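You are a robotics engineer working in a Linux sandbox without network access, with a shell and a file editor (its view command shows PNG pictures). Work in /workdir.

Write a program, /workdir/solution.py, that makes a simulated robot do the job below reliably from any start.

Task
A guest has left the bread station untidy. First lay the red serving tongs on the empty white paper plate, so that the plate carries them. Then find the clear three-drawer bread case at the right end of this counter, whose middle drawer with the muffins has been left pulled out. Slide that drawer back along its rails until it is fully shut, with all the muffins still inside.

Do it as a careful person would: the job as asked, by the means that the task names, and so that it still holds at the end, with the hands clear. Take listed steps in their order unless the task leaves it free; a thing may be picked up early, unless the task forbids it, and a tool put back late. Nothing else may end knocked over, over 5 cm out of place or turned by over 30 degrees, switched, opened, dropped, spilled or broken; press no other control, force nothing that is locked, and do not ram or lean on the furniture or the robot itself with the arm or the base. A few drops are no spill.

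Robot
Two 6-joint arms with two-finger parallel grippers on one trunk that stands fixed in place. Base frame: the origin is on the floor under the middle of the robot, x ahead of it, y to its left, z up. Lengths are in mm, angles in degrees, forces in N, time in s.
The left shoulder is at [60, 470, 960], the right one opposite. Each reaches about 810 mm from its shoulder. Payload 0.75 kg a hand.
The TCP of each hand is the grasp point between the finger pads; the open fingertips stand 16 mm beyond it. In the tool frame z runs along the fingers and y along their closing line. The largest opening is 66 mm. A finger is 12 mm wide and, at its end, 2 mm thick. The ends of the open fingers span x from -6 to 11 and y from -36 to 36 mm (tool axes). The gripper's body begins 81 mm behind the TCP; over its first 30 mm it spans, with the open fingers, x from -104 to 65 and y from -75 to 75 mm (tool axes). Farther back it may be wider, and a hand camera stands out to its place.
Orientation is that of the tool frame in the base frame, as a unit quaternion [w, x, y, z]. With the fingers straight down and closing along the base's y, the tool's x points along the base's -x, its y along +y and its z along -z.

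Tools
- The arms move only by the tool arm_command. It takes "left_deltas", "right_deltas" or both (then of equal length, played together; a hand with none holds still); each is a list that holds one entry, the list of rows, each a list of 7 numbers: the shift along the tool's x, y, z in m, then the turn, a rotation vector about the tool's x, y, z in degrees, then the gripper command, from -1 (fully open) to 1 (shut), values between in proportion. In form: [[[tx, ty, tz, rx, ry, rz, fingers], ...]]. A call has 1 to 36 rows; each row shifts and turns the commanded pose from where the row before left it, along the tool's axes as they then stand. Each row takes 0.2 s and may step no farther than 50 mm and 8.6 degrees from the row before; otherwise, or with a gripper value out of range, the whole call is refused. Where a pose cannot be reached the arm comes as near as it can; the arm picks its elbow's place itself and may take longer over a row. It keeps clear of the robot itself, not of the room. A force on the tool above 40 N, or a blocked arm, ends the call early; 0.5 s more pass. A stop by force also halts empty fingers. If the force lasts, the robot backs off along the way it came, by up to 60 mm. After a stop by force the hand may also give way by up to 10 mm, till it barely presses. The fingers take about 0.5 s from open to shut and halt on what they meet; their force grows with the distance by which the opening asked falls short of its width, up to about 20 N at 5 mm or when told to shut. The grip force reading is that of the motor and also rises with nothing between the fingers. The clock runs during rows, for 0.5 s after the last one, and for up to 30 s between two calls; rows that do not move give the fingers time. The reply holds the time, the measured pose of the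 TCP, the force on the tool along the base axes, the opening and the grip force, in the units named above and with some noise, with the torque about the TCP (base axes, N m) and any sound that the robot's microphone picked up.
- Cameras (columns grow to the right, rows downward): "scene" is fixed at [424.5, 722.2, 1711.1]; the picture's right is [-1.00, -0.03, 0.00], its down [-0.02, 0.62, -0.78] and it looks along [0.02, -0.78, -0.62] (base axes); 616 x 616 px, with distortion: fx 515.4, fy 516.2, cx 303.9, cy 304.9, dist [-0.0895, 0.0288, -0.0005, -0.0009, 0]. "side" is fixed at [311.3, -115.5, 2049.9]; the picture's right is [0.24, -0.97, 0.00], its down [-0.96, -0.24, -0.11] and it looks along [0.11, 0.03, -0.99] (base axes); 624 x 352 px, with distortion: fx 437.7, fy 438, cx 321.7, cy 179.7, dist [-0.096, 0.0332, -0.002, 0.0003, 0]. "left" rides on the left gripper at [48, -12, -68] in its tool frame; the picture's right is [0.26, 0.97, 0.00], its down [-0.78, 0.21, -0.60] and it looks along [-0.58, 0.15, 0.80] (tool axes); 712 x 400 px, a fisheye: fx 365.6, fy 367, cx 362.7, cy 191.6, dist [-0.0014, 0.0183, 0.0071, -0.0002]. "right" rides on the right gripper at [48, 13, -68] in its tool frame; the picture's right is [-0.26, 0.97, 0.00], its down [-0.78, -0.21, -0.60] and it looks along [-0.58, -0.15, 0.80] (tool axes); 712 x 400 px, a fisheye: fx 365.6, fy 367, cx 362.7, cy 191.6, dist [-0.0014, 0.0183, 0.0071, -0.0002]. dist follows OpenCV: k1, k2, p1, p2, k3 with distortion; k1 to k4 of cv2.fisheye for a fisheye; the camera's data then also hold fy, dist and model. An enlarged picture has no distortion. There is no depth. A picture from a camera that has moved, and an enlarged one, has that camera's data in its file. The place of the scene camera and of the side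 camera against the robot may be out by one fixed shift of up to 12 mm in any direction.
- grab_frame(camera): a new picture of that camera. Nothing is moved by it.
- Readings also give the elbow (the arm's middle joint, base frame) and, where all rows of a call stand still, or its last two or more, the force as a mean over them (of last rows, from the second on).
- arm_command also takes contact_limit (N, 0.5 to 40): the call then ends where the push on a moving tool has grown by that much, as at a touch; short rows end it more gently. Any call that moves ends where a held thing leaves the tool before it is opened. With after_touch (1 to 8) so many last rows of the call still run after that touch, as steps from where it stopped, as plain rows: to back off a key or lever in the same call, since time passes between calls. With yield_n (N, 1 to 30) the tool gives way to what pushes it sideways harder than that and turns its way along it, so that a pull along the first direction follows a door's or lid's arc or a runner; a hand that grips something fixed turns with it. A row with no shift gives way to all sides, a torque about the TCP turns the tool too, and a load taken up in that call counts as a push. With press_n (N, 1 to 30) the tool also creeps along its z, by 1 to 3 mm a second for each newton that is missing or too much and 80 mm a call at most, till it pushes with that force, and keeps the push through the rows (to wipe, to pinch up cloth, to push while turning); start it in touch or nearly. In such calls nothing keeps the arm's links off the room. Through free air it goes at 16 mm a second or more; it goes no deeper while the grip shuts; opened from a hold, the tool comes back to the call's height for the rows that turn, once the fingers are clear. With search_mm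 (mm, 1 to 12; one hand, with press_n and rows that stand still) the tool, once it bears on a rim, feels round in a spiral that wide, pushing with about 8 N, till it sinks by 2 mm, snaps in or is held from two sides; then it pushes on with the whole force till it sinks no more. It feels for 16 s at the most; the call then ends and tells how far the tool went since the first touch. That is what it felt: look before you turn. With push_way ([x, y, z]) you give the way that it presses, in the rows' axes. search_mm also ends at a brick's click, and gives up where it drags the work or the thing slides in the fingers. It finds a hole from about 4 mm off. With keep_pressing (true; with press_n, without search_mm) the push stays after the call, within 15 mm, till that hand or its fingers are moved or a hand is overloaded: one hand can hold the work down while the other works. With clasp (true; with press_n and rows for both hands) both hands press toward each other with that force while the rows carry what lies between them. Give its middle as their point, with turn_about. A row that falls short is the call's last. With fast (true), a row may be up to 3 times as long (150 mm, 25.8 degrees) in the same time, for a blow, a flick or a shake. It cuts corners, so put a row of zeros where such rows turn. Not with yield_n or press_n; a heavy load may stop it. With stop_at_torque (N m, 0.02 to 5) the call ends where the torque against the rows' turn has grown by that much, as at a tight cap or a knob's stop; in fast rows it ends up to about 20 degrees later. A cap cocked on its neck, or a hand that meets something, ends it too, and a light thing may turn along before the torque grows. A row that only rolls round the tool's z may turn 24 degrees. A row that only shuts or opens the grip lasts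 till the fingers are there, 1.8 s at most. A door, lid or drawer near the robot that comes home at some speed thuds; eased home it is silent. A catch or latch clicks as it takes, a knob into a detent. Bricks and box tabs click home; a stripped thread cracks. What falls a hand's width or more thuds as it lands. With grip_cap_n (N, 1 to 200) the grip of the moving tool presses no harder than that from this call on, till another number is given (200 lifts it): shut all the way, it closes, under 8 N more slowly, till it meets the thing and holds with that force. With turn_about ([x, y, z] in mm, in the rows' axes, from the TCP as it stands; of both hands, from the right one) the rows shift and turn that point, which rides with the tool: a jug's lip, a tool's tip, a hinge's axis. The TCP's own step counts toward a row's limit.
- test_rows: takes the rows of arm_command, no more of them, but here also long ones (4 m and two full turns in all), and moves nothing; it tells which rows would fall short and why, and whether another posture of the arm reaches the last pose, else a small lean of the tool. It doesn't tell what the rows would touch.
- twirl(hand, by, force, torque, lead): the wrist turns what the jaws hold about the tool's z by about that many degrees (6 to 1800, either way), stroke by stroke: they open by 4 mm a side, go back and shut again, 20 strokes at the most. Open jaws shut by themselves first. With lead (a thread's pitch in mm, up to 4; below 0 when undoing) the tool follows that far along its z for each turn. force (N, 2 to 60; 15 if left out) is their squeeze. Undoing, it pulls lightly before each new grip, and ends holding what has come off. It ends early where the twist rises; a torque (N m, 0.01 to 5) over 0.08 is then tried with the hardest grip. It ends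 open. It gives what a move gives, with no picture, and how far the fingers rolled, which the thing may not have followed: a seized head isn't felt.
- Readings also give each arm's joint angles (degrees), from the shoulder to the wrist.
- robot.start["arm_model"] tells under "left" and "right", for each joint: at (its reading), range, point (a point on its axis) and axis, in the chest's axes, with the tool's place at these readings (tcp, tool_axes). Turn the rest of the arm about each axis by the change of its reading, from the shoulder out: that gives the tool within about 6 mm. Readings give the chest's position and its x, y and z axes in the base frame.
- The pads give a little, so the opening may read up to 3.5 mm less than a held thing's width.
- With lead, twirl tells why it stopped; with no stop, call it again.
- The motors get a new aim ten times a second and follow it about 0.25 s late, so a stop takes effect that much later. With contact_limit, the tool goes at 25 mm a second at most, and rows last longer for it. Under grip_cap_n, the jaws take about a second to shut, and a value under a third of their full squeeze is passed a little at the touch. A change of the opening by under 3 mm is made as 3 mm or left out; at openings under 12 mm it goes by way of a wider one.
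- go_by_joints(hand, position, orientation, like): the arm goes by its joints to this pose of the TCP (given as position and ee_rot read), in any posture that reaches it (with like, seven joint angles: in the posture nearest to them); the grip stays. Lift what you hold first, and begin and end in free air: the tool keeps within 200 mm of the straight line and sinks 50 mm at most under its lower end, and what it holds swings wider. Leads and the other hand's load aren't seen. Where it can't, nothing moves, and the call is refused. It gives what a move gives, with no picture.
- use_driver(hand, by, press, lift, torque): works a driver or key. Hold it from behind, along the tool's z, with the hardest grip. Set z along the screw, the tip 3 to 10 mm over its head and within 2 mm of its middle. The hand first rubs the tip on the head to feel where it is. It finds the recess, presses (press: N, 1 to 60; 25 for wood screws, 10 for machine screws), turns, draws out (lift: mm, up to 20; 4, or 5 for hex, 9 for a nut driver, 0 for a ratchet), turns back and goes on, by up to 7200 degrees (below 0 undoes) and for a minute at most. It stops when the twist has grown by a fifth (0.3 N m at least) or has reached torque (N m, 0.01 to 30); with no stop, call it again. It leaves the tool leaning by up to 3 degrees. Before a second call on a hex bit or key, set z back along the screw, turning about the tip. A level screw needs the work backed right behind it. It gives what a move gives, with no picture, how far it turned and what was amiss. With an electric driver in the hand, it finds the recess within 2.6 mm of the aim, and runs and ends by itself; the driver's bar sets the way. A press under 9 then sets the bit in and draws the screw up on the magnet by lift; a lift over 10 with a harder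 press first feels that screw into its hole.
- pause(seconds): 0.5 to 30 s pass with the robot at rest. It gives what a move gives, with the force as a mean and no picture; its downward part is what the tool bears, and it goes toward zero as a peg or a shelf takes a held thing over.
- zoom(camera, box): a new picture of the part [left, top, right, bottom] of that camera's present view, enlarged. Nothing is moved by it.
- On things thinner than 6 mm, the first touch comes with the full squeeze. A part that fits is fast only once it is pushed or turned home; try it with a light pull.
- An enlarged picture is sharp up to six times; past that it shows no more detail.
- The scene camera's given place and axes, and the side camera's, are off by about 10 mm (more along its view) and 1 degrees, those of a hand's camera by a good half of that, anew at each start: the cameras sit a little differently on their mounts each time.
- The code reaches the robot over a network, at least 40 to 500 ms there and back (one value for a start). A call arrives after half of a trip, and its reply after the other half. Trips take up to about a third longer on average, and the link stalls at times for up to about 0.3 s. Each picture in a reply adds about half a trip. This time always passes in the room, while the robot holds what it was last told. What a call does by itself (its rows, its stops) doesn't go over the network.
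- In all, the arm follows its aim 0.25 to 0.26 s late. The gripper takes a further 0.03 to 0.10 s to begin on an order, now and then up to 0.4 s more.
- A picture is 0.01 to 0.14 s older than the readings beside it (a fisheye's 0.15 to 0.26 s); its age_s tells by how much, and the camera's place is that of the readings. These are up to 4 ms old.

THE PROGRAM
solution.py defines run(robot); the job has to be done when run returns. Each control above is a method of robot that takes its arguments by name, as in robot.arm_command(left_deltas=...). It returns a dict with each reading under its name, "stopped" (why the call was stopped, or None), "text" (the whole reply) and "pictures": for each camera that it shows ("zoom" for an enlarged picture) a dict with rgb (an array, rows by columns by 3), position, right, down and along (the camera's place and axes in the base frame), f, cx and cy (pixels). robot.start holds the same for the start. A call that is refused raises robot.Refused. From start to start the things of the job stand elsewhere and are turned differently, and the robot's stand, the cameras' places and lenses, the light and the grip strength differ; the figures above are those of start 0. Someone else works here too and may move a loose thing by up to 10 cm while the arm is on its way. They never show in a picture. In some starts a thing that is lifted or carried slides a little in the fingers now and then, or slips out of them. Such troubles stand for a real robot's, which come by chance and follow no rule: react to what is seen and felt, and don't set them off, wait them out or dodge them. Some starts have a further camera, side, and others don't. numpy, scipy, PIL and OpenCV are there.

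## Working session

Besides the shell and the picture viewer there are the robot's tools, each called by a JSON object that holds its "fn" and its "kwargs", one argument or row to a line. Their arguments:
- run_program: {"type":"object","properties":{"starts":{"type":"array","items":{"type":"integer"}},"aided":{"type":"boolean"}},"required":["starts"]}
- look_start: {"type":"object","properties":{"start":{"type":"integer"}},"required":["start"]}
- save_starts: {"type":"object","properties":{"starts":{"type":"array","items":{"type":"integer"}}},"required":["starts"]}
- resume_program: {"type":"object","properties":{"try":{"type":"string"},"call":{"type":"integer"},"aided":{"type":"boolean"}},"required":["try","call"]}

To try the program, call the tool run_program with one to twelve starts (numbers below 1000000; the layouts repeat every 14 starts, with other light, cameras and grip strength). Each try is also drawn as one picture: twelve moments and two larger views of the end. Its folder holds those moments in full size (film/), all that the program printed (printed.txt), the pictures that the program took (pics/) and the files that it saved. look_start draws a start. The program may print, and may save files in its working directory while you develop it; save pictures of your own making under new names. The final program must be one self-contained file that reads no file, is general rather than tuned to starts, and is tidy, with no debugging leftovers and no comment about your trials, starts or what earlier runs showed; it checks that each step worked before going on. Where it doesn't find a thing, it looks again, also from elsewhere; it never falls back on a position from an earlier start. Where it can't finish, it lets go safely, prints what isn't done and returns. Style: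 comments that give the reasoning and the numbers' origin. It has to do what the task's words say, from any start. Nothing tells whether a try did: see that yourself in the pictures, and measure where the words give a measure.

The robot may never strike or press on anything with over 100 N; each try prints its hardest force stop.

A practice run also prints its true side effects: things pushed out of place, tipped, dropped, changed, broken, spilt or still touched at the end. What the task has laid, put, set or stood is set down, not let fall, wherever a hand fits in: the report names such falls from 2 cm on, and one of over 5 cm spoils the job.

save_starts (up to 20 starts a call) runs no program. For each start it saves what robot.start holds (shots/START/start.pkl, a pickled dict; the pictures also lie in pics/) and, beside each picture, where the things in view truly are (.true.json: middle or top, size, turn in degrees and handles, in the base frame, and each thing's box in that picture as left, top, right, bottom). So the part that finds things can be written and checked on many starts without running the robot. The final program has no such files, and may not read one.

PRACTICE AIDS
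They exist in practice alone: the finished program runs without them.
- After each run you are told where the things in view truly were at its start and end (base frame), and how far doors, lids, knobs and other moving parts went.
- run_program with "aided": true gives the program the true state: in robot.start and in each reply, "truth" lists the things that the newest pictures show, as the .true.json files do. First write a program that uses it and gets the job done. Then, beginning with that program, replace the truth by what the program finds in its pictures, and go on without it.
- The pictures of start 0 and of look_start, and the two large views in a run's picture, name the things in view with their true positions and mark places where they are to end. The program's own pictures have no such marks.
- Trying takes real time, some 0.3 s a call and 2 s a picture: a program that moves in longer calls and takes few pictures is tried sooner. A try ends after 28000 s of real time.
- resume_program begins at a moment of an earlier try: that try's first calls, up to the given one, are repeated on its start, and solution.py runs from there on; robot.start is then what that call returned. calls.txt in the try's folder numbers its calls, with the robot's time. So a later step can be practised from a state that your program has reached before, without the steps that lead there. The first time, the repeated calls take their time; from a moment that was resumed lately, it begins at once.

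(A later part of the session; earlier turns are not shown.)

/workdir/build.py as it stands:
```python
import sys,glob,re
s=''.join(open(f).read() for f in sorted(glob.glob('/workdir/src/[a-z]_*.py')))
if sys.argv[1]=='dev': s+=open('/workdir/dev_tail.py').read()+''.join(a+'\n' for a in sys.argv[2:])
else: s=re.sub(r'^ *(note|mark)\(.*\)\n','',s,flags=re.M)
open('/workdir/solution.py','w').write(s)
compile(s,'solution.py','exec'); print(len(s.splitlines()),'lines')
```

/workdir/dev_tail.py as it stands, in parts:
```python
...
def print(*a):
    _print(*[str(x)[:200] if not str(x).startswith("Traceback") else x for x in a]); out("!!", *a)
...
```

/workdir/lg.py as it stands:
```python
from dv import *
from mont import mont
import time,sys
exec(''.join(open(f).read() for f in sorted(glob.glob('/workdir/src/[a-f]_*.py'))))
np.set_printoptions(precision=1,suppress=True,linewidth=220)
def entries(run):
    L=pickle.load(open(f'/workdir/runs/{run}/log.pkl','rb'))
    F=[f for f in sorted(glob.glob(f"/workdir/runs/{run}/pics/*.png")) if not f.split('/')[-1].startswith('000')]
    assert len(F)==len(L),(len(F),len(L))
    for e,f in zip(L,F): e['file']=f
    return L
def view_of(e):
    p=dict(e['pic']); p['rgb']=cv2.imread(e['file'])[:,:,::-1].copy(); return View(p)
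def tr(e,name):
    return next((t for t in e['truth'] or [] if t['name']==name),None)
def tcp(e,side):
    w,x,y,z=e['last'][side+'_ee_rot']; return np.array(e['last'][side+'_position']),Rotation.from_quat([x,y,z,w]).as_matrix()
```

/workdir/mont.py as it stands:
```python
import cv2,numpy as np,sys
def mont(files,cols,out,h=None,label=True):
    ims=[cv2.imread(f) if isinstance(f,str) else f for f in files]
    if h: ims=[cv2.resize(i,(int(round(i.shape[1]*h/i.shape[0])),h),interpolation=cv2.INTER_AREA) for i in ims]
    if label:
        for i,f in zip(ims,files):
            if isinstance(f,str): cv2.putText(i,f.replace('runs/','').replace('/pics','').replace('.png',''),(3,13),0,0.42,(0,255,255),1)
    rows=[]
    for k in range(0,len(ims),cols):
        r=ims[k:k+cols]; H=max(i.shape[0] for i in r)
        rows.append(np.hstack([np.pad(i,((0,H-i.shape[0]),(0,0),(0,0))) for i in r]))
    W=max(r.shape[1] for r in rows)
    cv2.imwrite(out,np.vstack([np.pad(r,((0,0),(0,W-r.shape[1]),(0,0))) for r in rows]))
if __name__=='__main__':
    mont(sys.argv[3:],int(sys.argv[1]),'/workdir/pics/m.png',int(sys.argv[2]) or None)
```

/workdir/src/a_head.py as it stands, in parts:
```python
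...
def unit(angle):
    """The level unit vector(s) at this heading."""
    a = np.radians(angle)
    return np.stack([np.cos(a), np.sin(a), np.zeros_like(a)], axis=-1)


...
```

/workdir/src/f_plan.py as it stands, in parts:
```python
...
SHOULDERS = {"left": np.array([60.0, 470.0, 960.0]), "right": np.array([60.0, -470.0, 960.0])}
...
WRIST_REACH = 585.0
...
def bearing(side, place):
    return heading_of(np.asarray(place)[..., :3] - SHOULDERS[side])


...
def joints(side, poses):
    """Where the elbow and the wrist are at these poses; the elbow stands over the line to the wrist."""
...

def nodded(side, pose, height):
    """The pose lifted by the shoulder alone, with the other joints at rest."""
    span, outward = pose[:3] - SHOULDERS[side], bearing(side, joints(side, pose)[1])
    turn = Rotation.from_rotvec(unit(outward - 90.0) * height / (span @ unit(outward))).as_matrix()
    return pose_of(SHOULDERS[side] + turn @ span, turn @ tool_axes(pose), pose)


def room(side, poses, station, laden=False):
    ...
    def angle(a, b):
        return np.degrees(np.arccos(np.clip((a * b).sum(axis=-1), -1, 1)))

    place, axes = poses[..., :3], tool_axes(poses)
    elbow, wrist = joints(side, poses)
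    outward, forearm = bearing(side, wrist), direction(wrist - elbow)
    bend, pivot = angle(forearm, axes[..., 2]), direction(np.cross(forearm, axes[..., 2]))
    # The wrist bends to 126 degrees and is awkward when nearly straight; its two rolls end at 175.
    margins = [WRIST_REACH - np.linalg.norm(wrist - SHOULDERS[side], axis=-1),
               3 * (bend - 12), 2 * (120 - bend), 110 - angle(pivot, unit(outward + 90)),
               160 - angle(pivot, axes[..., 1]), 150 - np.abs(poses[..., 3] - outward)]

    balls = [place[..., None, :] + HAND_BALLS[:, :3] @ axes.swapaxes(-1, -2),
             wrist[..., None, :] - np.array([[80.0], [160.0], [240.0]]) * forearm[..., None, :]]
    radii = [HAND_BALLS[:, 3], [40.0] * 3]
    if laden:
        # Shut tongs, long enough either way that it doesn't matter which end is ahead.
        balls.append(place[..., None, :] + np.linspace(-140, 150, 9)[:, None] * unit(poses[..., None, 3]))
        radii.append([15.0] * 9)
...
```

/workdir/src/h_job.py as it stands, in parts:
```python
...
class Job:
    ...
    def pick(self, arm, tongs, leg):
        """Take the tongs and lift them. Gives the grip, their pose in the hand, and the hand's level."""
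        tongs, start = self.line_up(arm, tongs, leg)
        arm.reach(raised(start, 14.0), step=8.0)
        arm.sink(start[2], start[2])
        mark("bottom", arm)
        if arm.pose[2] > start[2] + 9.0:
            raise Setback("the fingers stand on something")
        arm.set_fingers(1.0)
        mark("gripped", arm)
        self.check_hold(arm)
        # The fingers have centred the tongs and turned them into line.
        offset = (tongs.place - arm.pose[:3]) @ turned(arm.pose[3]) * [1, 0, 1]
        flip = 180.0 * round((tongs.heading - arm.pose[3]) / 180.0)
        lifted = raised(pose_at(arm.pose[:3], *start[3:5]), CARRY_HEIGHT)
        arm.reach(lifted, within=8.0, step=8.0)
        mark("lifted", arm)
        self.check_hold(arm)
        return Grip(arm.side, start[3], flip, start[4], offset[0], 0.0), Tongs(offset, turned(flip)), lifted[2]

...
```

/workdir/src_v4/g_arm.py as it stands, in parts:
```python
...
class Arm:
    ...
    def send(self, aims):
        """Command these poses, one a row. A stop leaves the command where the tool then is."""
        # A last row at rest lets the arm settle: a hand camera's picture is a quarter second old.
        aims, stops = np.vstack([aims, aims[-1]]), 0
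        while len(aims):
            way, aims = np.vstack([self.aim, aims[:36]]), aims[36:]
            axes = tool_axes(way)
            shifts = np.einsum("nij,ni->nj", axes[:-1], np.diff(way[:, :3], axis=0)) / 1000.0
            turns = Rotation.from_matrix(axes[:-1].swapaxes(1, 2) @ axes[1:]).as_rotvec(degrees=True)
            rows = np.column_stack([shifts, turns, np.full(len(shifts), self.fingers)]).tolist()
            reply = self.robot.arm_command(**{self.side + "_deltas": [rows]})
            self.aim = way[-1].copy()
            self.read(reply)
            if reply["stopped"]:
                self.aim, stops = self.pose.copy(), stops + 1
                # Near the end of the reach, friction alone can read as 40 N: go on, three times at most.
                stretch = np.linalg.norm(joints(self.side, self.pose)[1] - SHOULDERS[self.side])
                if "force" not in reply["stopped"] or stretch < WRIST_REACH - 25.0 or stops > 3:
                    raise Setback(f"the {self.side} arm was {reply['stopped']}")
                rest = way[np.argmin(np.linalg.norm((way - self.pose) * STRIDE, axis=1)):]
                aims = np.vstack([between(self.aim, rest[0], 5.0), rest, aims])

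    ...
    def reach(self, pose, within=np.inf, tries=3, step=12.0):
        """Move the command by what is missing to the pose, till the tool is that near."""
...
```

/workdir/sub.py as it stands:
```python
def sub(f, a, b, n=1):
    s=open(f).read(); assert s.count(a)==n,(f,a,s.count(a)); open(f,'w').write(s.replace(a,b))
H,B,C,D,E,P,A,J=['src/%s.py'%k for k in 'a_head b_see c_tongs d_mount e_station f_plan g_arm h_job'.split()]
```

View /tmp/e.png

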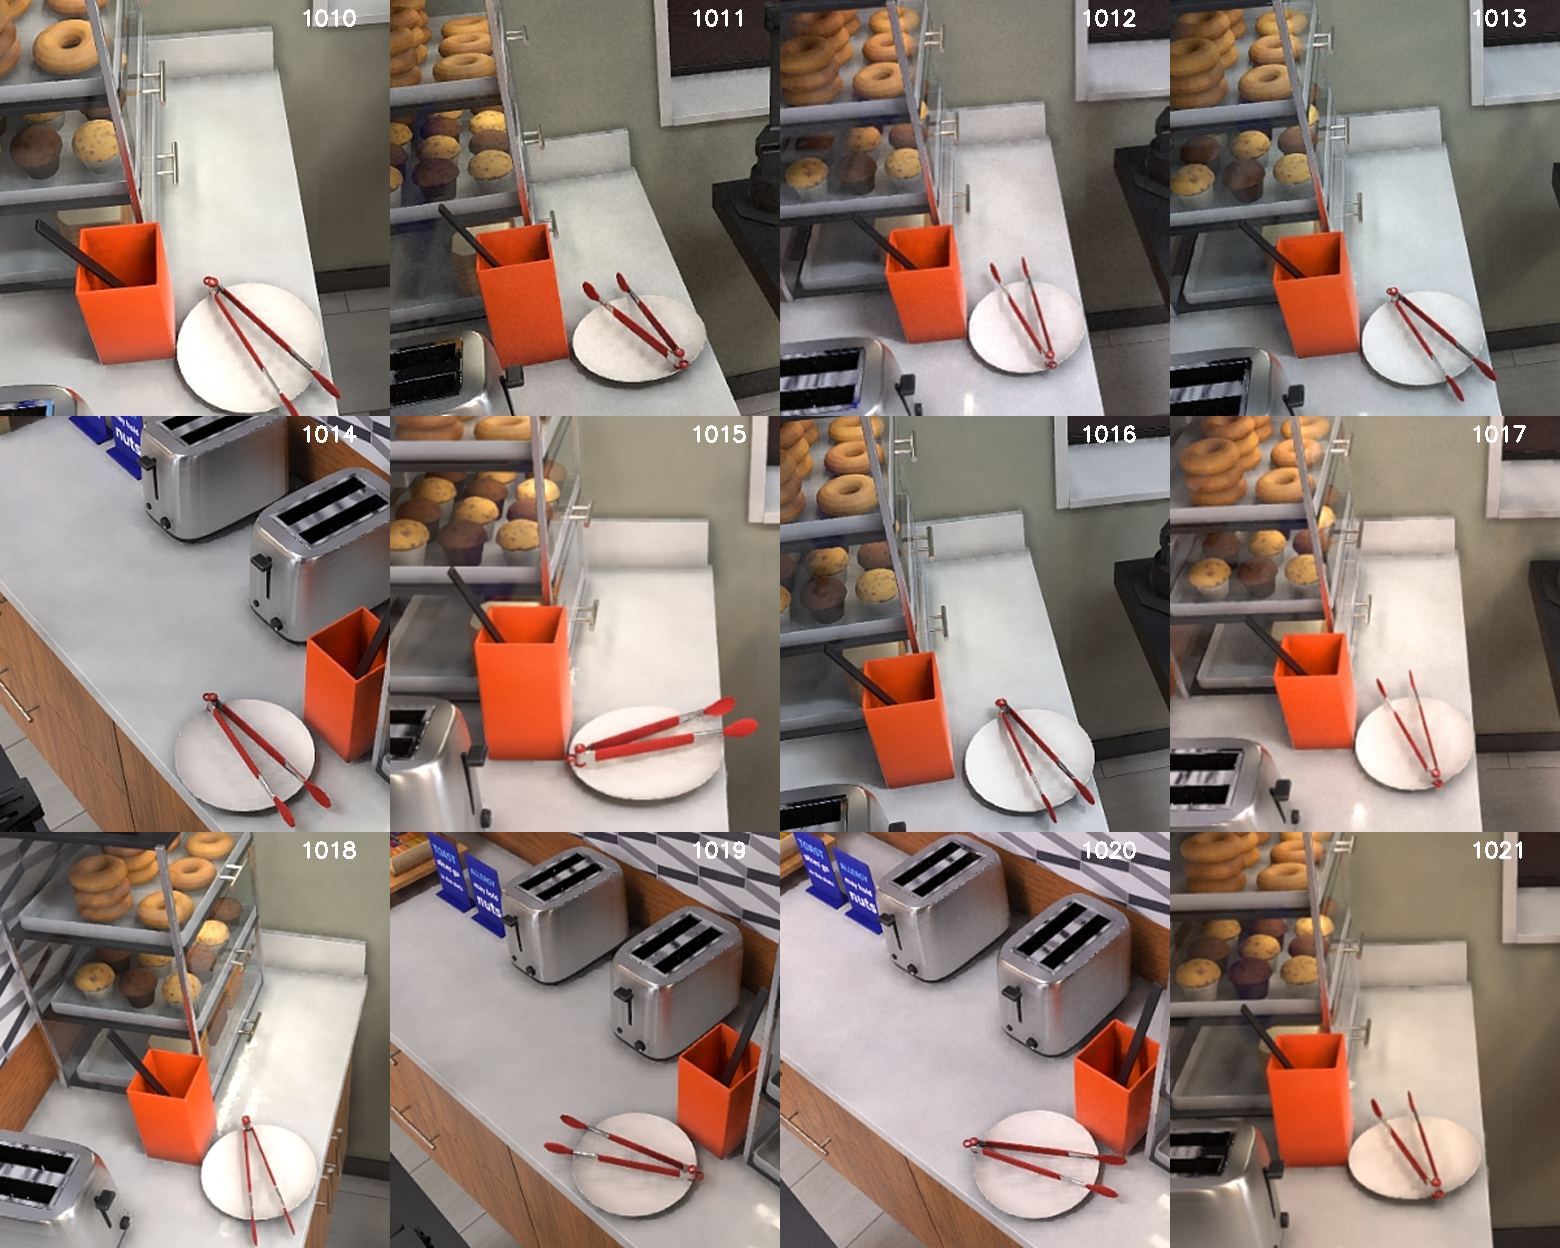

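View /workdir/runs/027_start1015/film.png

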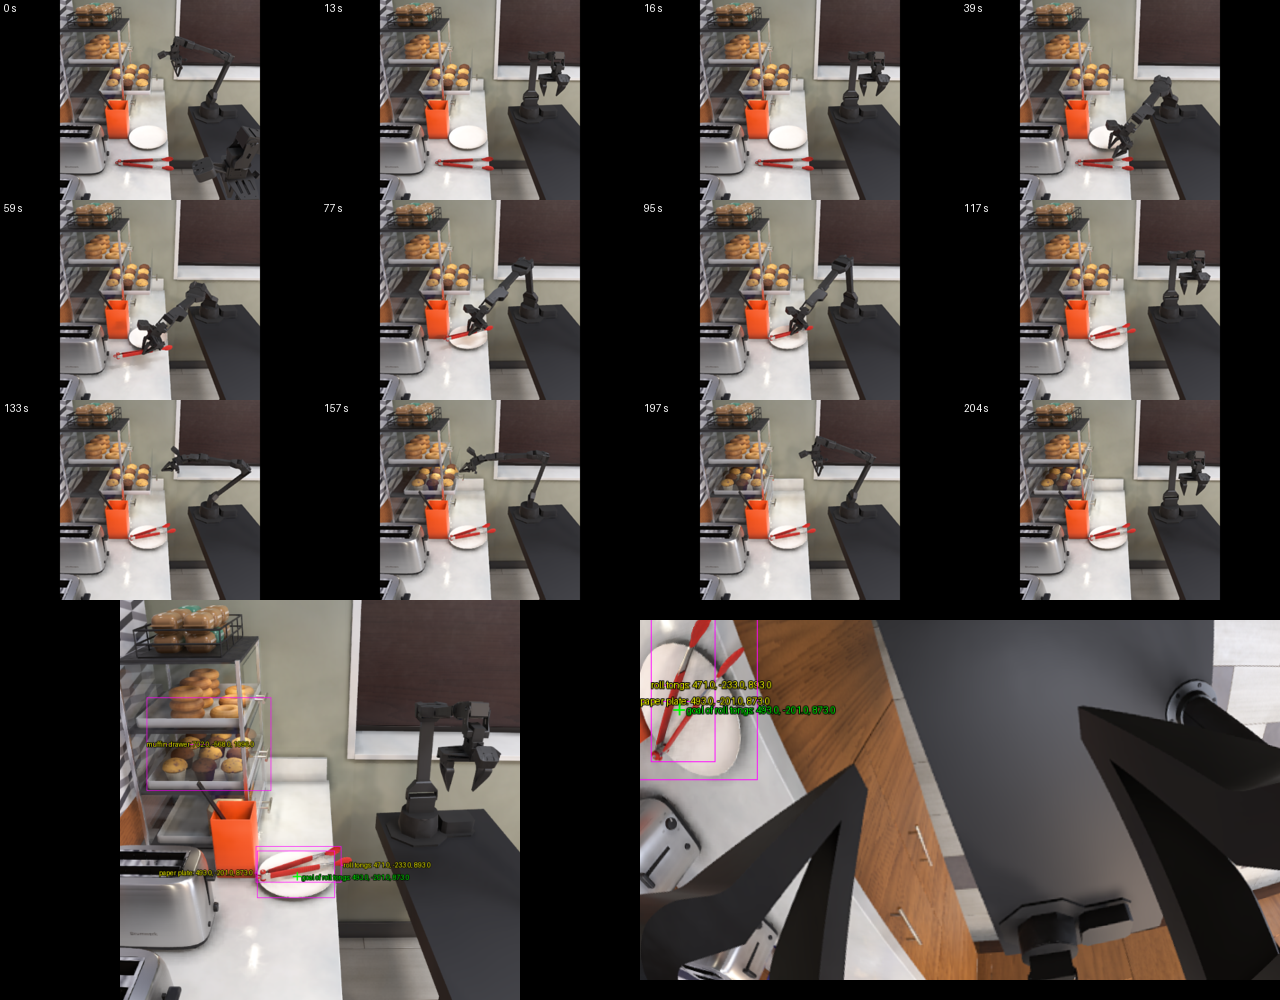

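```bash
cd /workdir && awk '/## plan/,/@@ carried/' runs/024_start1001/trace.txt | cut -c1-230 | sed -n 1,70p; cat > /tmp/s.py <<'E'
import sys; sys.path.insert(0,'/workdir')
from lg import *
import re
for f in sorted(glob.glob('runs/02[456]*/trace.txt')):
    side=None;o=[]
    for l in open(f):
        m=re.match(r' *\d+ t\d+ ([lr]) ',l)
        if m: side={'l':'left','r':'right'}[m.group(1)]
        if l.startswith(('@@ gripped','@@ lifted','@@ carried')):
            p=np.array(list(map(float,l.split('[')[1].split(']')[0].split())))
            o.append('%s%s %.0f'%(side[0],l.split()[1][0],np.linalg.norm(joints(side,p)[1]-SHOULDERS[side])))
    print(f.split('/')[1],*o)
E
python3 /tmp/s.py
```

```text
## plan [right plate=1 cost 3.15 margin 2 short 17 start [514.  16. 887.  12.  37.] end [ 475. -216.  899.   20.]] [right plate=1 cost 3.15 margin 2 short 17 start [514.  16. 887.  12.  37.] end [ 475. -216.  899.   20.]]
 20 t66 r 7 [ 418.8   -3.1 1001.8] F [-10. -20.  -6.] w 66.0  
 21 pic right 
## hand 0 0.99 0.55 [536.3  14.4 876.7] 173.72 [ 3.2 -2.   0.1] (0.89 [ 5.7 -1.6 -3.1])
 22 t70 r 9 [477.3   8.1 952.1] F [-16. -23.  -4.] w 66.0 T[582, 98, 880] y-154 t0 f865 
 23 pic right 
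## hand 1 0.97 0.32 [576.3 100.3 880.7] -154.24 [-1.6  3.8  0.1] (0.89 [ 5.7 -1.6 -3.1])
 24 t74 r 7 [461.3   7.5 982.4] F [17. 25.  2.] w 66.0  
 25 pic scene 
## best 0.65 0.75 [ 502. -206.] 0.0
## tie scene (0.98 1.00 1.97 [ 6.6  1.8 -0. ]) [-11.5  33.4   0. ]
## plan [right plate=1 cost 128.36 margin -48 short 34 start [546.  85. 886.  36.  37.] end [ 479. -221.  899.   30.]] [left plate=0 cost 3.63 margin 5 short 0 start [576. 100. 886.   8.  37.] end [479.   8. 885.  -0.]]
!! Trying again: the tongs call for another grip.
 26 t88 r 20 [ 219.8 -214.8 1146.8] F [ -0.  -1. -11.] w 66.0  
 27 t92 r 12 [  60.1 -151.4 1154. ] F [  2. -10.  -8.] w 66.0  
 28 pic scene 
## best 0.65 0.81 [ 500. -204.] 0.0
 29 pic scene 
## tongs 0.98 1.00 [576.2  99.8 880.1] -152.27 off 326.33
 30 t109 l 36 [ 257.4  289.1 1156.9] F [ -8.   9. -11.] w 66.0  
 31 t110 l 1 [ 257.5  288.3 1156.8] F [ -9.  10. -12.] w 66.0  
 32 t115 l 18 [481.   85.7 996.2] F [-14.  21.  -6.] w 66.0  
 33 pic left 
## hand 0 0.99 0.42 [569.5 104.  866.1] -149.68 [-0.8 -5.7 -0. ] (0.74 [-5.   4.7 -0.3])
 34 pic scene 
## best 0.65 0.53 [ 522. -332.] 0.0
## tie scene (0.97 1.00 -2.99 [-6.2 17.9 -0.2]) [-4.8 35.2  0. ]
## plan [left plate=0 cost 3.04 margin 6 short 0 start [569. 104. 871.  20.  37.] end [471.  -9. 885.   0.]] [left plate=0 cost 3.04 margin 6 short 0 start [569. 104. 871.  20.  37.] end [471.  -9. 885.   0.]]
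 35 t127 l 9 [528.   87.9 941.2] F [-20.  23.  -3.] w 66.0  
 36 pic left 
## hand 1 1.00 0.43 [573.1 104.7 869.7] -149.17 [-1.2 -5.  -0.1] (0.74 [-5.   4.7 -0.3])
 37 t130 l 7 [573.  106.5 913.8] F [-23.  22.  -0.] w 66.0  
 38 pic left 
## hand 2 1.00 0.38 [581.3 106.1 871.6] -149.18 [ 0.  -5.2  0. ] (0.74 [-5.   4.7 -0.3])
 39 t132 l 3 [582.1 104.8 915.3] F [-26.  26.  -3.] w 66.0  
 40 pic left 
## hand 2 1.00 0.33 [572.5 100.2 875.4] -149.38 [ 1.4 -5.2  0.1] (0.74 [-5.   4.7 -0.3])
 41 t135 l 7 [575.9 100.3 895.3] F [ 22. -21.   2.] w 66.0  
 42 t136 l 2 [575.4 101.  891.9] F [ 6. -5. -2.] w 66.0  
 43 t138 l 2 [575.4 101.2 891.2] F [ 19. -18.   1.] w 66.0  
 44 t139 l 2 [575.5 100.9 891.1] F [-10.  11.  -2.] w 66.0  
 45 t140 l 2 [575.1 101.4 892.4] F [-21.  23.  -2.] w 66.0  
 46 t142 l 2 [575.2 101.2 891.7] F [-22.  26.  -1.] w 66.0  
 47 t143 l 2 [574.8 101.5 889.4] F [-18.  18.   0.] w 66.0  
 48 t144 l 2 [574.7 101.7 886. ] F [-2.  3.  5.] w 66.0  
 49 t146 l 2 [574.4 102.  881.7] F [-10.  10.   3.] w 66.0  
@@ bottom pose [574.4 102.  881.7  20.1  36.5   1.1] lead [-2.6 -1.9  0.7  0.2 -0.1 -0.5] w 66.0
 50 t148 l 4 [574.4 101.9 881.5] F [-24.  25.   0.] w 12.0 T[581, 108, 881] y-170 t4 f863 
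@@ gripped pose [574.4 101.9 881.5  20.2  36.5   1.2] lead [-2.6 -1.8  0.9  0.1 -0.1 -0.6] w 12.0
 51 t151 l 10 [572.9 103.2 908.2] F [ 6. -5. -9.] w 11.9 T[580, 109, 908] y-171 t4 f891 
 52 t153 l 5 [574.  101.7 923.5] F [ -4.   5. -11.] w 11.9 T[580, 108, 923] y-171 t3 f905 
@@ lifted pose [574.  101.7 923.5  20.6  36.8   0.2] lead [-0.1 -3.5 35.   2.6  1.3 -4.3] w 11.9
 53 pic scene T[581, 108, 926] y-170 t3 f907
## best 0.65 0.51 [ 490. -190.] 0.0
## tie scene (0.96 0.84 -2.89 [ 1.6 -8.7 -0.3]) [-11.1  53.    0. ]
## carry [left plate=0 cost 3.97 margin -1 short -2 start [574. 102. 880.  21.  37.] end [479.  52. 885.  15.]]
 54 t157 l 5 [567.4 100.6 930.9] F [-25.  26.  -6.] w 11.9 T[574, 107, 931] y-170 t2 f912 ['stopped in row 4 (left hand): the force on the tool passed its limit at 40 N (the readings are from after the stop); the commanded pose is
 55 t160 l 11 [563.9  98.3 931.6] F [-14.  13.  -4.] w 11.9 T[570, 104, 931] y-171 t2 f912 ['stopped in row 9 (left hand): the force on the tool passed its limit at 40 N (the readings are from after the stop); the commanded pose i
 56 t163 l 13 [543.2  95.7 938.1] F [ 25. -27.   0.] w 11.9 T[550, 101, 938] y-171 t2 f918 
 57 t165 l 6 [510.9  91.9 925.8] F [ 22. -26.  -1.] w 11.9 T[518, 97, 925] y-172 t3 f906 
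 58 t167 l 5 [480.8  89.1 926.4] F [ 18. -24.  -1.] w 11.9 T[488, 94, 925] y-172 t2 f907 
 59 t169 l 6 [478.7  54.4 944.8] F [-15.  24.  -4.] w 11.9 T[486, 59, 944] y-177 t2 f923 
 60 t171 l 4 [478.9  52.2 923.9] F [-15.  25.  -4.] w 11.9 T[487, 57, 923] y-177 t3 f905 
@@ carried pose [478.9  52.2 923.9  15.1  36.9   0. ] lead [-1.  -3.2 -4.6 -0.6 -0.5  0.4] w 11.9
## plan [right plate=1 cost 1.95 margin 12 short 0 start [476.  48. 880.  24.  37.] end [ 495. -205.  899.   30.]] [right plate=1 cost 1.95 margin 12 short 0 start [476.  48. 880.  24.  37.] end [ 495. -205.  899.   30.]]
 87 t231 r 9 [436.4  32.1 951.5] F [-14. -20.  -2.] w 66.0  
 88 pic right 
## hand 1 0.99 0.51 [486.8  48.9 871.9] -174.15 [ 3.4 -0.1  0. ] (0.89 [ 5.7 -1.6 -3.1])
 89 t234 r 8 [487.3  49.5 916.2] F [-4. -4.  3.] w 66.0  
 90 pic right 
024_start1001 lg 584 ll 588 lc 556 rg 571 rl 576 rc 415
024_start104 lg 439 ll 441 lc 544 lc 543
024_start113 lg 478 ll 481 lc 552
024_start175 lg 564 ll 569 lc 571 rg 555 rl 561 rc 397
024_start178 lg 487 ll 493 lc 570
024_start187 lg 513 ll 515 lc 563
024_start194 lg 384 ll 390 lc 561 lc 548
024_start97 lg 467 ll 471 lc 570 lg 548 ll 555 lc 591
025_start102 lg 496 ll 505
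025_start107 lg 361 ll 372
025_start111 lg 548 ll 556 lc 563
025_start113 lg 401 ll 411 lc 573
025_start178 lg 421 ll 430 lc 566
025_start45 lg 336 ll 348 lc 576
025_start86 lg 509 ll 518 lc 569
025_start97 lg 539 ll 547 lc 563 lc 571
026_start106 lg 446 ll 455 lg 480 ll 495 lc 573
026_start107 lg 361 ll 370 lg 385 ll 396 lc 540
026_start111 lg 533 ll 540 lc 578
026_start125 lg 520 ll 527 lc 578
026_start178 lg 421 ll 432 lc 578
026_start99 lg 399 ll 408 lg 404 ll 414 lc 554
```

```bash
cd /workdir && python3 build.py dev
```

```text
1349 lines
```

{"fn": "run_program", "kwargs": {
  "starts": [1015],
  "aided": true
}}

```text
start 1015: the program ran to its end; ended at 203 s after 109 calls; force stops 0; side effects: none; picture: runs/028_start1015/film.png
truly, at the start (base frame, mm): roll tongs middle [512.0, -4.0, 880.0], turned 174.0 degrees; paper plate middle [492.0, -200.0, 873.0], turned -95.0 degrees; muffin drawer middle [553.0, -556.0, 1096.0], slid to 150.0 (shut 0.0, open 230.0); muffin middle [508.0, -506.0, 1104.0], turned 172.0 degrees; muffin middle [515.0, -415.0, 1104.0], turned 129.0 degrees; muffin middle [501.0, -597.0, 1104.0], turned 8.0 degrees; muffin middle [493.0, -691.0, 1104.0], turned -17.0 degrees; muffin middle [595.0, -515.0, 1104.0], turned 68.0 degrees; muffin middle [603.0, -422.0, 1104.0], turned 43.0 degrees; muffin middle [589.0, -605.0, 1104.0], turned 82.0 degrees; muffin middle [580.0, -698.0, 1104.0], turned -119.0 degrees; muffin middle [685.0, -520.0, 1104.0], turned 92.0 degrees; bagel middle [661.0, -566.0, 1273.0]; bagel middle [674.0, -445.0, 1273.0]; muffin middle [691.0, -429.0, 1104.0], turned 156.0 degrees; muffin middle [676.0, -613.0, 1104.0], turned 92.0 degrees
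truly, at the end (base frame, mm): roll tongs middle [478.0, -235.0, 894.0], turned -159.0 degrees; paper plate middle [493.0, -201.0, 873.0], turned -95.0 degrees; muffin drawer middle [702.0, -568.0, 1096.0], slid to -0.0 (shut 0.0, open 230.0)
truly, parts that move: muffin drawer slides from 0 (shut) to 230 (open) mm: 150 at the start, -0 to 150 on the way, -0 at the end; bagel toaster browning dial turns from 0 (shut) to 250 (open) degrees: 100 at the start, 100 to 100 on the way, 100 at the end; bagel toaster cancel button slides from 0 (shut) to 2 (open) mm: -0 at the start, -0 to -0 on the way, -0 at the end; bagel toaster lever slides from 0 (shut) to 76 (open) mm: -0 at the start, -0 to -0 on the way, -0 at the end; bread toaster browning dial turns from 0 (shut) to 250 (open) degrees: 100 at the start, 100 to 100 on the way, 100 at the end; bread toaster cancel button slides from 0 (shut) to 2 (open) mm: -0 at the start, -0 to -0 on the way, -0 at the end; bread toaster lever slides from 0 (shut) to 76 (open) mm: -0 at the start, -0 to -0 on the way, -0 at the end; bread cupboard door turns from 0 (shut) to 100 (open) degrees: 0 at the start, 0 to 0 on the way, 0 at the end
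Done: the tongs lie on the plate and the drawer is shut.
cpu 20
```

```bash
cd /workdir && awk '/## plan/,/prepush/' runs/028_start1015/trace.txt | grep -v "## held" | cut -c1-200; sed -i "s/02\[456\]/028/" /tmp/s.py; python3 /tmp/s.py
```

```text
## plan [right plate=1 cost 3.00 margin 2 short 17 start [515.  16. 883.  12.  37.] end [ 475. -202.  899.   20.]] [right plate=1 cost 3.00 margin 2 short 17 start [515.  16. 883.  12.  37.] end [ 475
 12 t39 r 8 [475.4   9.3 953.5] F [-16. -22.  -3.] w 66.0  
 13 pic right 
## hand 1 1.00 0.53 [534.5  12.3 878. ] 173.93 [ 2.4 -0.5  0. ] (0.69 [-0.3 -0.9  3.5])
 14 t42 r 7 [516.8  14.8 920.3] F [-14. -17.  -1.] w 66.0  
 15 pic right 
## hand 2 0.99 0.43 [524.8  12.  881.2] 174.18 [-1.3 -0.3 -0. ] (0.69 [-0.3 -0.9  3.5])
 16 t44 r 6 [509.9  12.4 892. ] F [20. 27. -1.] w 66.0  
 17 t46 r 2 [509.4  12.1 890.3] F [-3. -5. -6.] w 66.0  
 18 t47 r 2 [509.3  11.7 890.1] F [-6. -9. -5.] w 66.0  
 19 t48 r 2 [508.4  12.3 889.7] F [-7. -7. -3.] w 66.0  
 20 t49 r 2 [510.1  12.9 890.2] F [10. 16.  2.] w 66.0  
 21 t50 r 2 [510.5  11.9 893.3] F [-16. -25.  -2.] w 66.0  
 22 t52 r 2 [511.5  12.4 893.7] F [ 6. 10.  4.] w 66.0  
 23 t53 r 2 [511.4  12.  891. ] F [ -6. -10.   2.] w 66.0  
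 24 t54 r 2 [511.   11.2 888.6] F [5. 6. 6.] w 66.0  
 25 t55 r 2 [510.   11.1 884.1] F [-11. -18.   2.] w 65.8  
@@ bottom pose [510.   11.1 884.1  12.7  35.8  -1.4] lead [-1.4  3.5  0.2 -0.1  0.2  0.5] w 65.8
 26 t57 r 4 [509.9  10.5 882.7] F [-5. -9.  3.] w 10.9 T[543, 29, 880] y-174 t3 f863 
@@ gripped pose [509.9  10.5 882.7  13.1  35.8  -1.9] lead [-1.3  4.1  1.6 -0.4  0.2  1. ] w 10.9
 27 t61 r 12 [508.   12.6 923.4] F [ -2.  -3. -11.] w 10.9 T[542, 30, 920] y-174 t3 f903 
 28 t62 r 5 [509.6  12.4 941.7] F [16. 23. -2.] w 10.9 T[543, 30, 939] y-174 t2 f919 
@@ lifted pose [509.6  12.4 941.7  12.1  37.1   0.3] lead [ 1.   0.2 36.  -2.   2.6  3.2] w 10.9
 29 pic right 
 30 pic scene 
## best 0.65 0.80 [ 494. -204.] 0.0
## tie scene (0.97 0.80 -0.97 [-8.7 -6.8 -0.3]) [-0.6 21.4  0. ]
## carry [right plate=1 cost 1.79 margin 7 short 15 start [510.  12. 885.  12.  37.] end [ 471. -216.  899.   20.]]
 31 pic right 
 32 t66 r 4 [509.3  12.5 945.1] F [17. 24. -2.] w 10.9 T[540, 34, 942] y-167 t2 f923 
 33 pic right 
 34 t69 r 6 [501.5 -25.6 945.3] F [18. 22. -1.] w 10.9 T[532, -3, 942] y-166 t2 f922 
 35 pic right 
 36 t71 r 6 [498.  -64.  946.1] F [17. 19. -1.] w 10.9 T[529, -42, 942] y-167 t2 f923 
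 37 pic right 
 38 t74 r 6 [ 489.1 -101.3  945.3] F [16. 18. -2.] w 10.9 T[520, -79, 941] y-167 t2 f922 
 39 pic right 
 40 t77 r 6 [ 484.2 -141.1  947.4] F [14. 15. -3.] w 10.9 T[515, -118, 943] y-167 t2 f923 
 41 pic right 
 42 t79 r 6 [ 479.2 -178.6  945.1] F [12. 12. -4.] w 10.9 T[510, -156, 940] y-167 t2 f921 
 43 pic right T[509, -155, 940] y-166 t2 f921
 44 t82 r 6 [ 469.8 -215.7  948.1] F [14. 11. -4.] w 10.9 T[500, -192, 942] y-166 t2 f924 
@@ carried pose [ 469.8 -215.7  948.1   20.    37.4    0.3] lead [ 0.9  2.1 14.6 -0.3  1.8  0.9] w 10.9
 45 pic right T[500, -192, 943] y-166 t2 f924
 46 pic scene 
## best 0.65 0.69 [ 480. -200.] 0.0
## tie scene (0.97 0.89 -0.62 [ 3.1 -1.  -0.2]) [-9.3 14.6  0. ]
## carry [right plate=1 cost 1.03 margin 15 short 15 start [ 470. -216.  892.   20.   37.] end [ 469. -206.  899.   20.]]
 47 t86 r 8 [ 472.4 -215.9  931.1] F [2. 3. 5.] w 10.9 T[503, -192, 927] y-166 t3 f903 
 48 t87 r 2 [ 472.2 -216.4  925.6] F [ 1. -2.  4.] w 10.9 T[502, -193, 921] y-166 t3 f898 
 49 t88 r 2 [ 472.1 -216.3  923. ] F [-0.  1.  3.] w 10.9 T[502, -193, 919] y-167 t3 f896 
 50 t89 r 2 [ 470.6 -216.5  918.3] F [-2. -1.  2.] w 10.9 T[501, -193, 913] y-166 t2 f893 
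 51 t90 r 2 [ 470.4 -217.2  915.7] F [1. 3. 4.] w 10.9 T[501, -194, 910] y-166 t2 f891 
 52 t92 r 2 [ 470.1 -217.6  911.3] F [-0.  1.  3.] w 10.9 T[500, -194, 906] y-166 t2 f888 
 53 t93 r 2 [ 469.7 -217.7  906.7] F [-0.  1.  3.] w 10.9 T[500, -194, 901] y-166 t2 f885 
 54 t94 r 2 [ 469.  -218.2  903.1] F [-6. -3.  4.] w 10.9 T[499, -194, 897] y-166 t2 f881 P[492, -200, 874] 
 55 t95 r 2 [ 469.4 -218.7  902.3] F [-9. -6.  4.] w 10.9 T[499, -195, 896] y-166 t2 f880 P[492, -201, 873] 
 56 t96 r 2 [ 469.7 -218.6  902.1] F [-8. -7.  5.] w 10.9 P[493, -200, 873] 
 57 t98 r 2 [ 469.9 -218.7  902.4] F [2. 3. 7.] w 10.9 T[500, -195, 896] y-166 t2 f880 
@@ down pose [ 469.9 -218.7  902.4   20.6   35.9   -0.3] lead [-1.5  3.5 -3.3 -0.2 -0.1  0.3] w 10.9
 58 t100 r 4 [ 469.8 -218.5  902.3] F [-1.  0.  2.] w 24.0 T[501, -200, 897] y-164 t1 f881 P[493, -201, 873] 
 59 t102 r 4 [ 469.9 -218.5  902.4] F [4. 4. 2.] w 36.8 T[502, -204, 897] y-161 t1 f882 P[493, -200, 873] 
 60 t104 r 4 [ 469.9 -218.5  902.4] F [3. 2. 1.] w 65.8 T[502, -210, 896] y-159 t6 f874 P[493, -201, 873] 
@@ opened pose [ 469.9 -218.5  902.4   20.    36.     0.1] lead [-1.5  3.3 -3.3  0.4 -0.1  0. ] w 65.8
 61 t107 r 11 [ 459.5 -223.2  946.3] F [ -1.  -2. -10.] w 65.8  
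 62 t111 r 16 [ 269.9 -323.5 1156. ] F [ -9.  -5. -13.] w 65.8  
 63 t115 r 17 [  60.8 -152.4 1154.4] F [-0. -5. -4.] w 65.8  
 64 pic scene 
## best 0.65 0.80 [ 486. -206.] 0.0
## tongs 0.95 1.00 [ 482.  -239.9  880.7] -162.25 off 15.87
 65 t123 r 26 [ 302.3 -470.9 1155. ] F [8. 1. 8.] w 65.8  
 66 t126 r 11 [ 353.2 -562.8 1142.2] F [ 8. -4.  9.] w 65.8  
 67 t128 r 4 [ 353.1 -563.7 1142.7] F [ 8. -6.  8.] w 0.0  
 68 t130 r 6 [ 360.  -555.4 1158. ] F [-8.  3. -7.] w 0.0  
 69 t133 r 8 [ 367.4 -558.  1159.2] F [ -6.   6. -10.] w 0.0  
@@ prepush pose [ 367.4 -558.  1159.2   -1.3   68.2   -4.3] lead [ 3.1  0.   1.5  0.2  0.2 -0.3] w 0.0
028_start1015 rg 575 rl 581 rc 393
```

```bash
cd /workdir && cat > /tmp/e3.py <<'E'
import sys; sys.path.insert(0,'/workdir')
from sub import *
sub(P,'''def nodded(side, pose, height):''','''def spare_reach(side, poses):
    """How much farther from the shoulder the wrist may go than it is at these poses."""
    return WRIST_REACH - np.linalg.norm(joints(side, poses)[1] - SHOULDERS[side], axis=-1)


def nodded(side, pose, height):''')
sub(P,'''    margins = [WRIST_REACH - np.linalg.norm(wrist - SHOULDERS[side], axis=-1),
               3 * (bend - 12), 2 * (120 - bend), 110 - angle(pivot, unit(outward + 90)),
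''','''    margins = [spare_reach(side, poses), 3 * (bend - 12), 2 * (120 - bend), 110 - angle(pivot, unit(outward + 90)),
''')
sub(A,'''                stretch = np.linalg.norm(joints(self.side, self.pose)[1] - SHOULDERS[self.side])
                if "force" not in reply["stopped"] or stretch < WRIST_REACH - 25.0 or stops > 3:
''','''                if "force" not in reply["stopped"] or spare_reach(self.side, self.pose) > 25.0 or stops > 3:
''')
sub(J,'''        arm.reach(lifted, within=8.0, step=8.0)
''','''        # Lifting stretches the arm further, so near the end of its reach the hand also draws in.
        lifted[:3] -= np.clip(20.0 - spare_reach(arm.side, lifted), 0.0, 25.0) * unit(bearing(arm.side, lifted))
        arm.reach(lifted, within=8.0, step=8.0)
''')
E
python3 /tmp/e3.py && python3 build.py dev "NO_SIDE = True"; python3 -c "
for s in (1029,1043,1057,1024,1038,1001): print(s, s%14)"
```

```text
1355 lines
1029 7
1043 7
1057 7
1024 2
1038 2
1001 7
```

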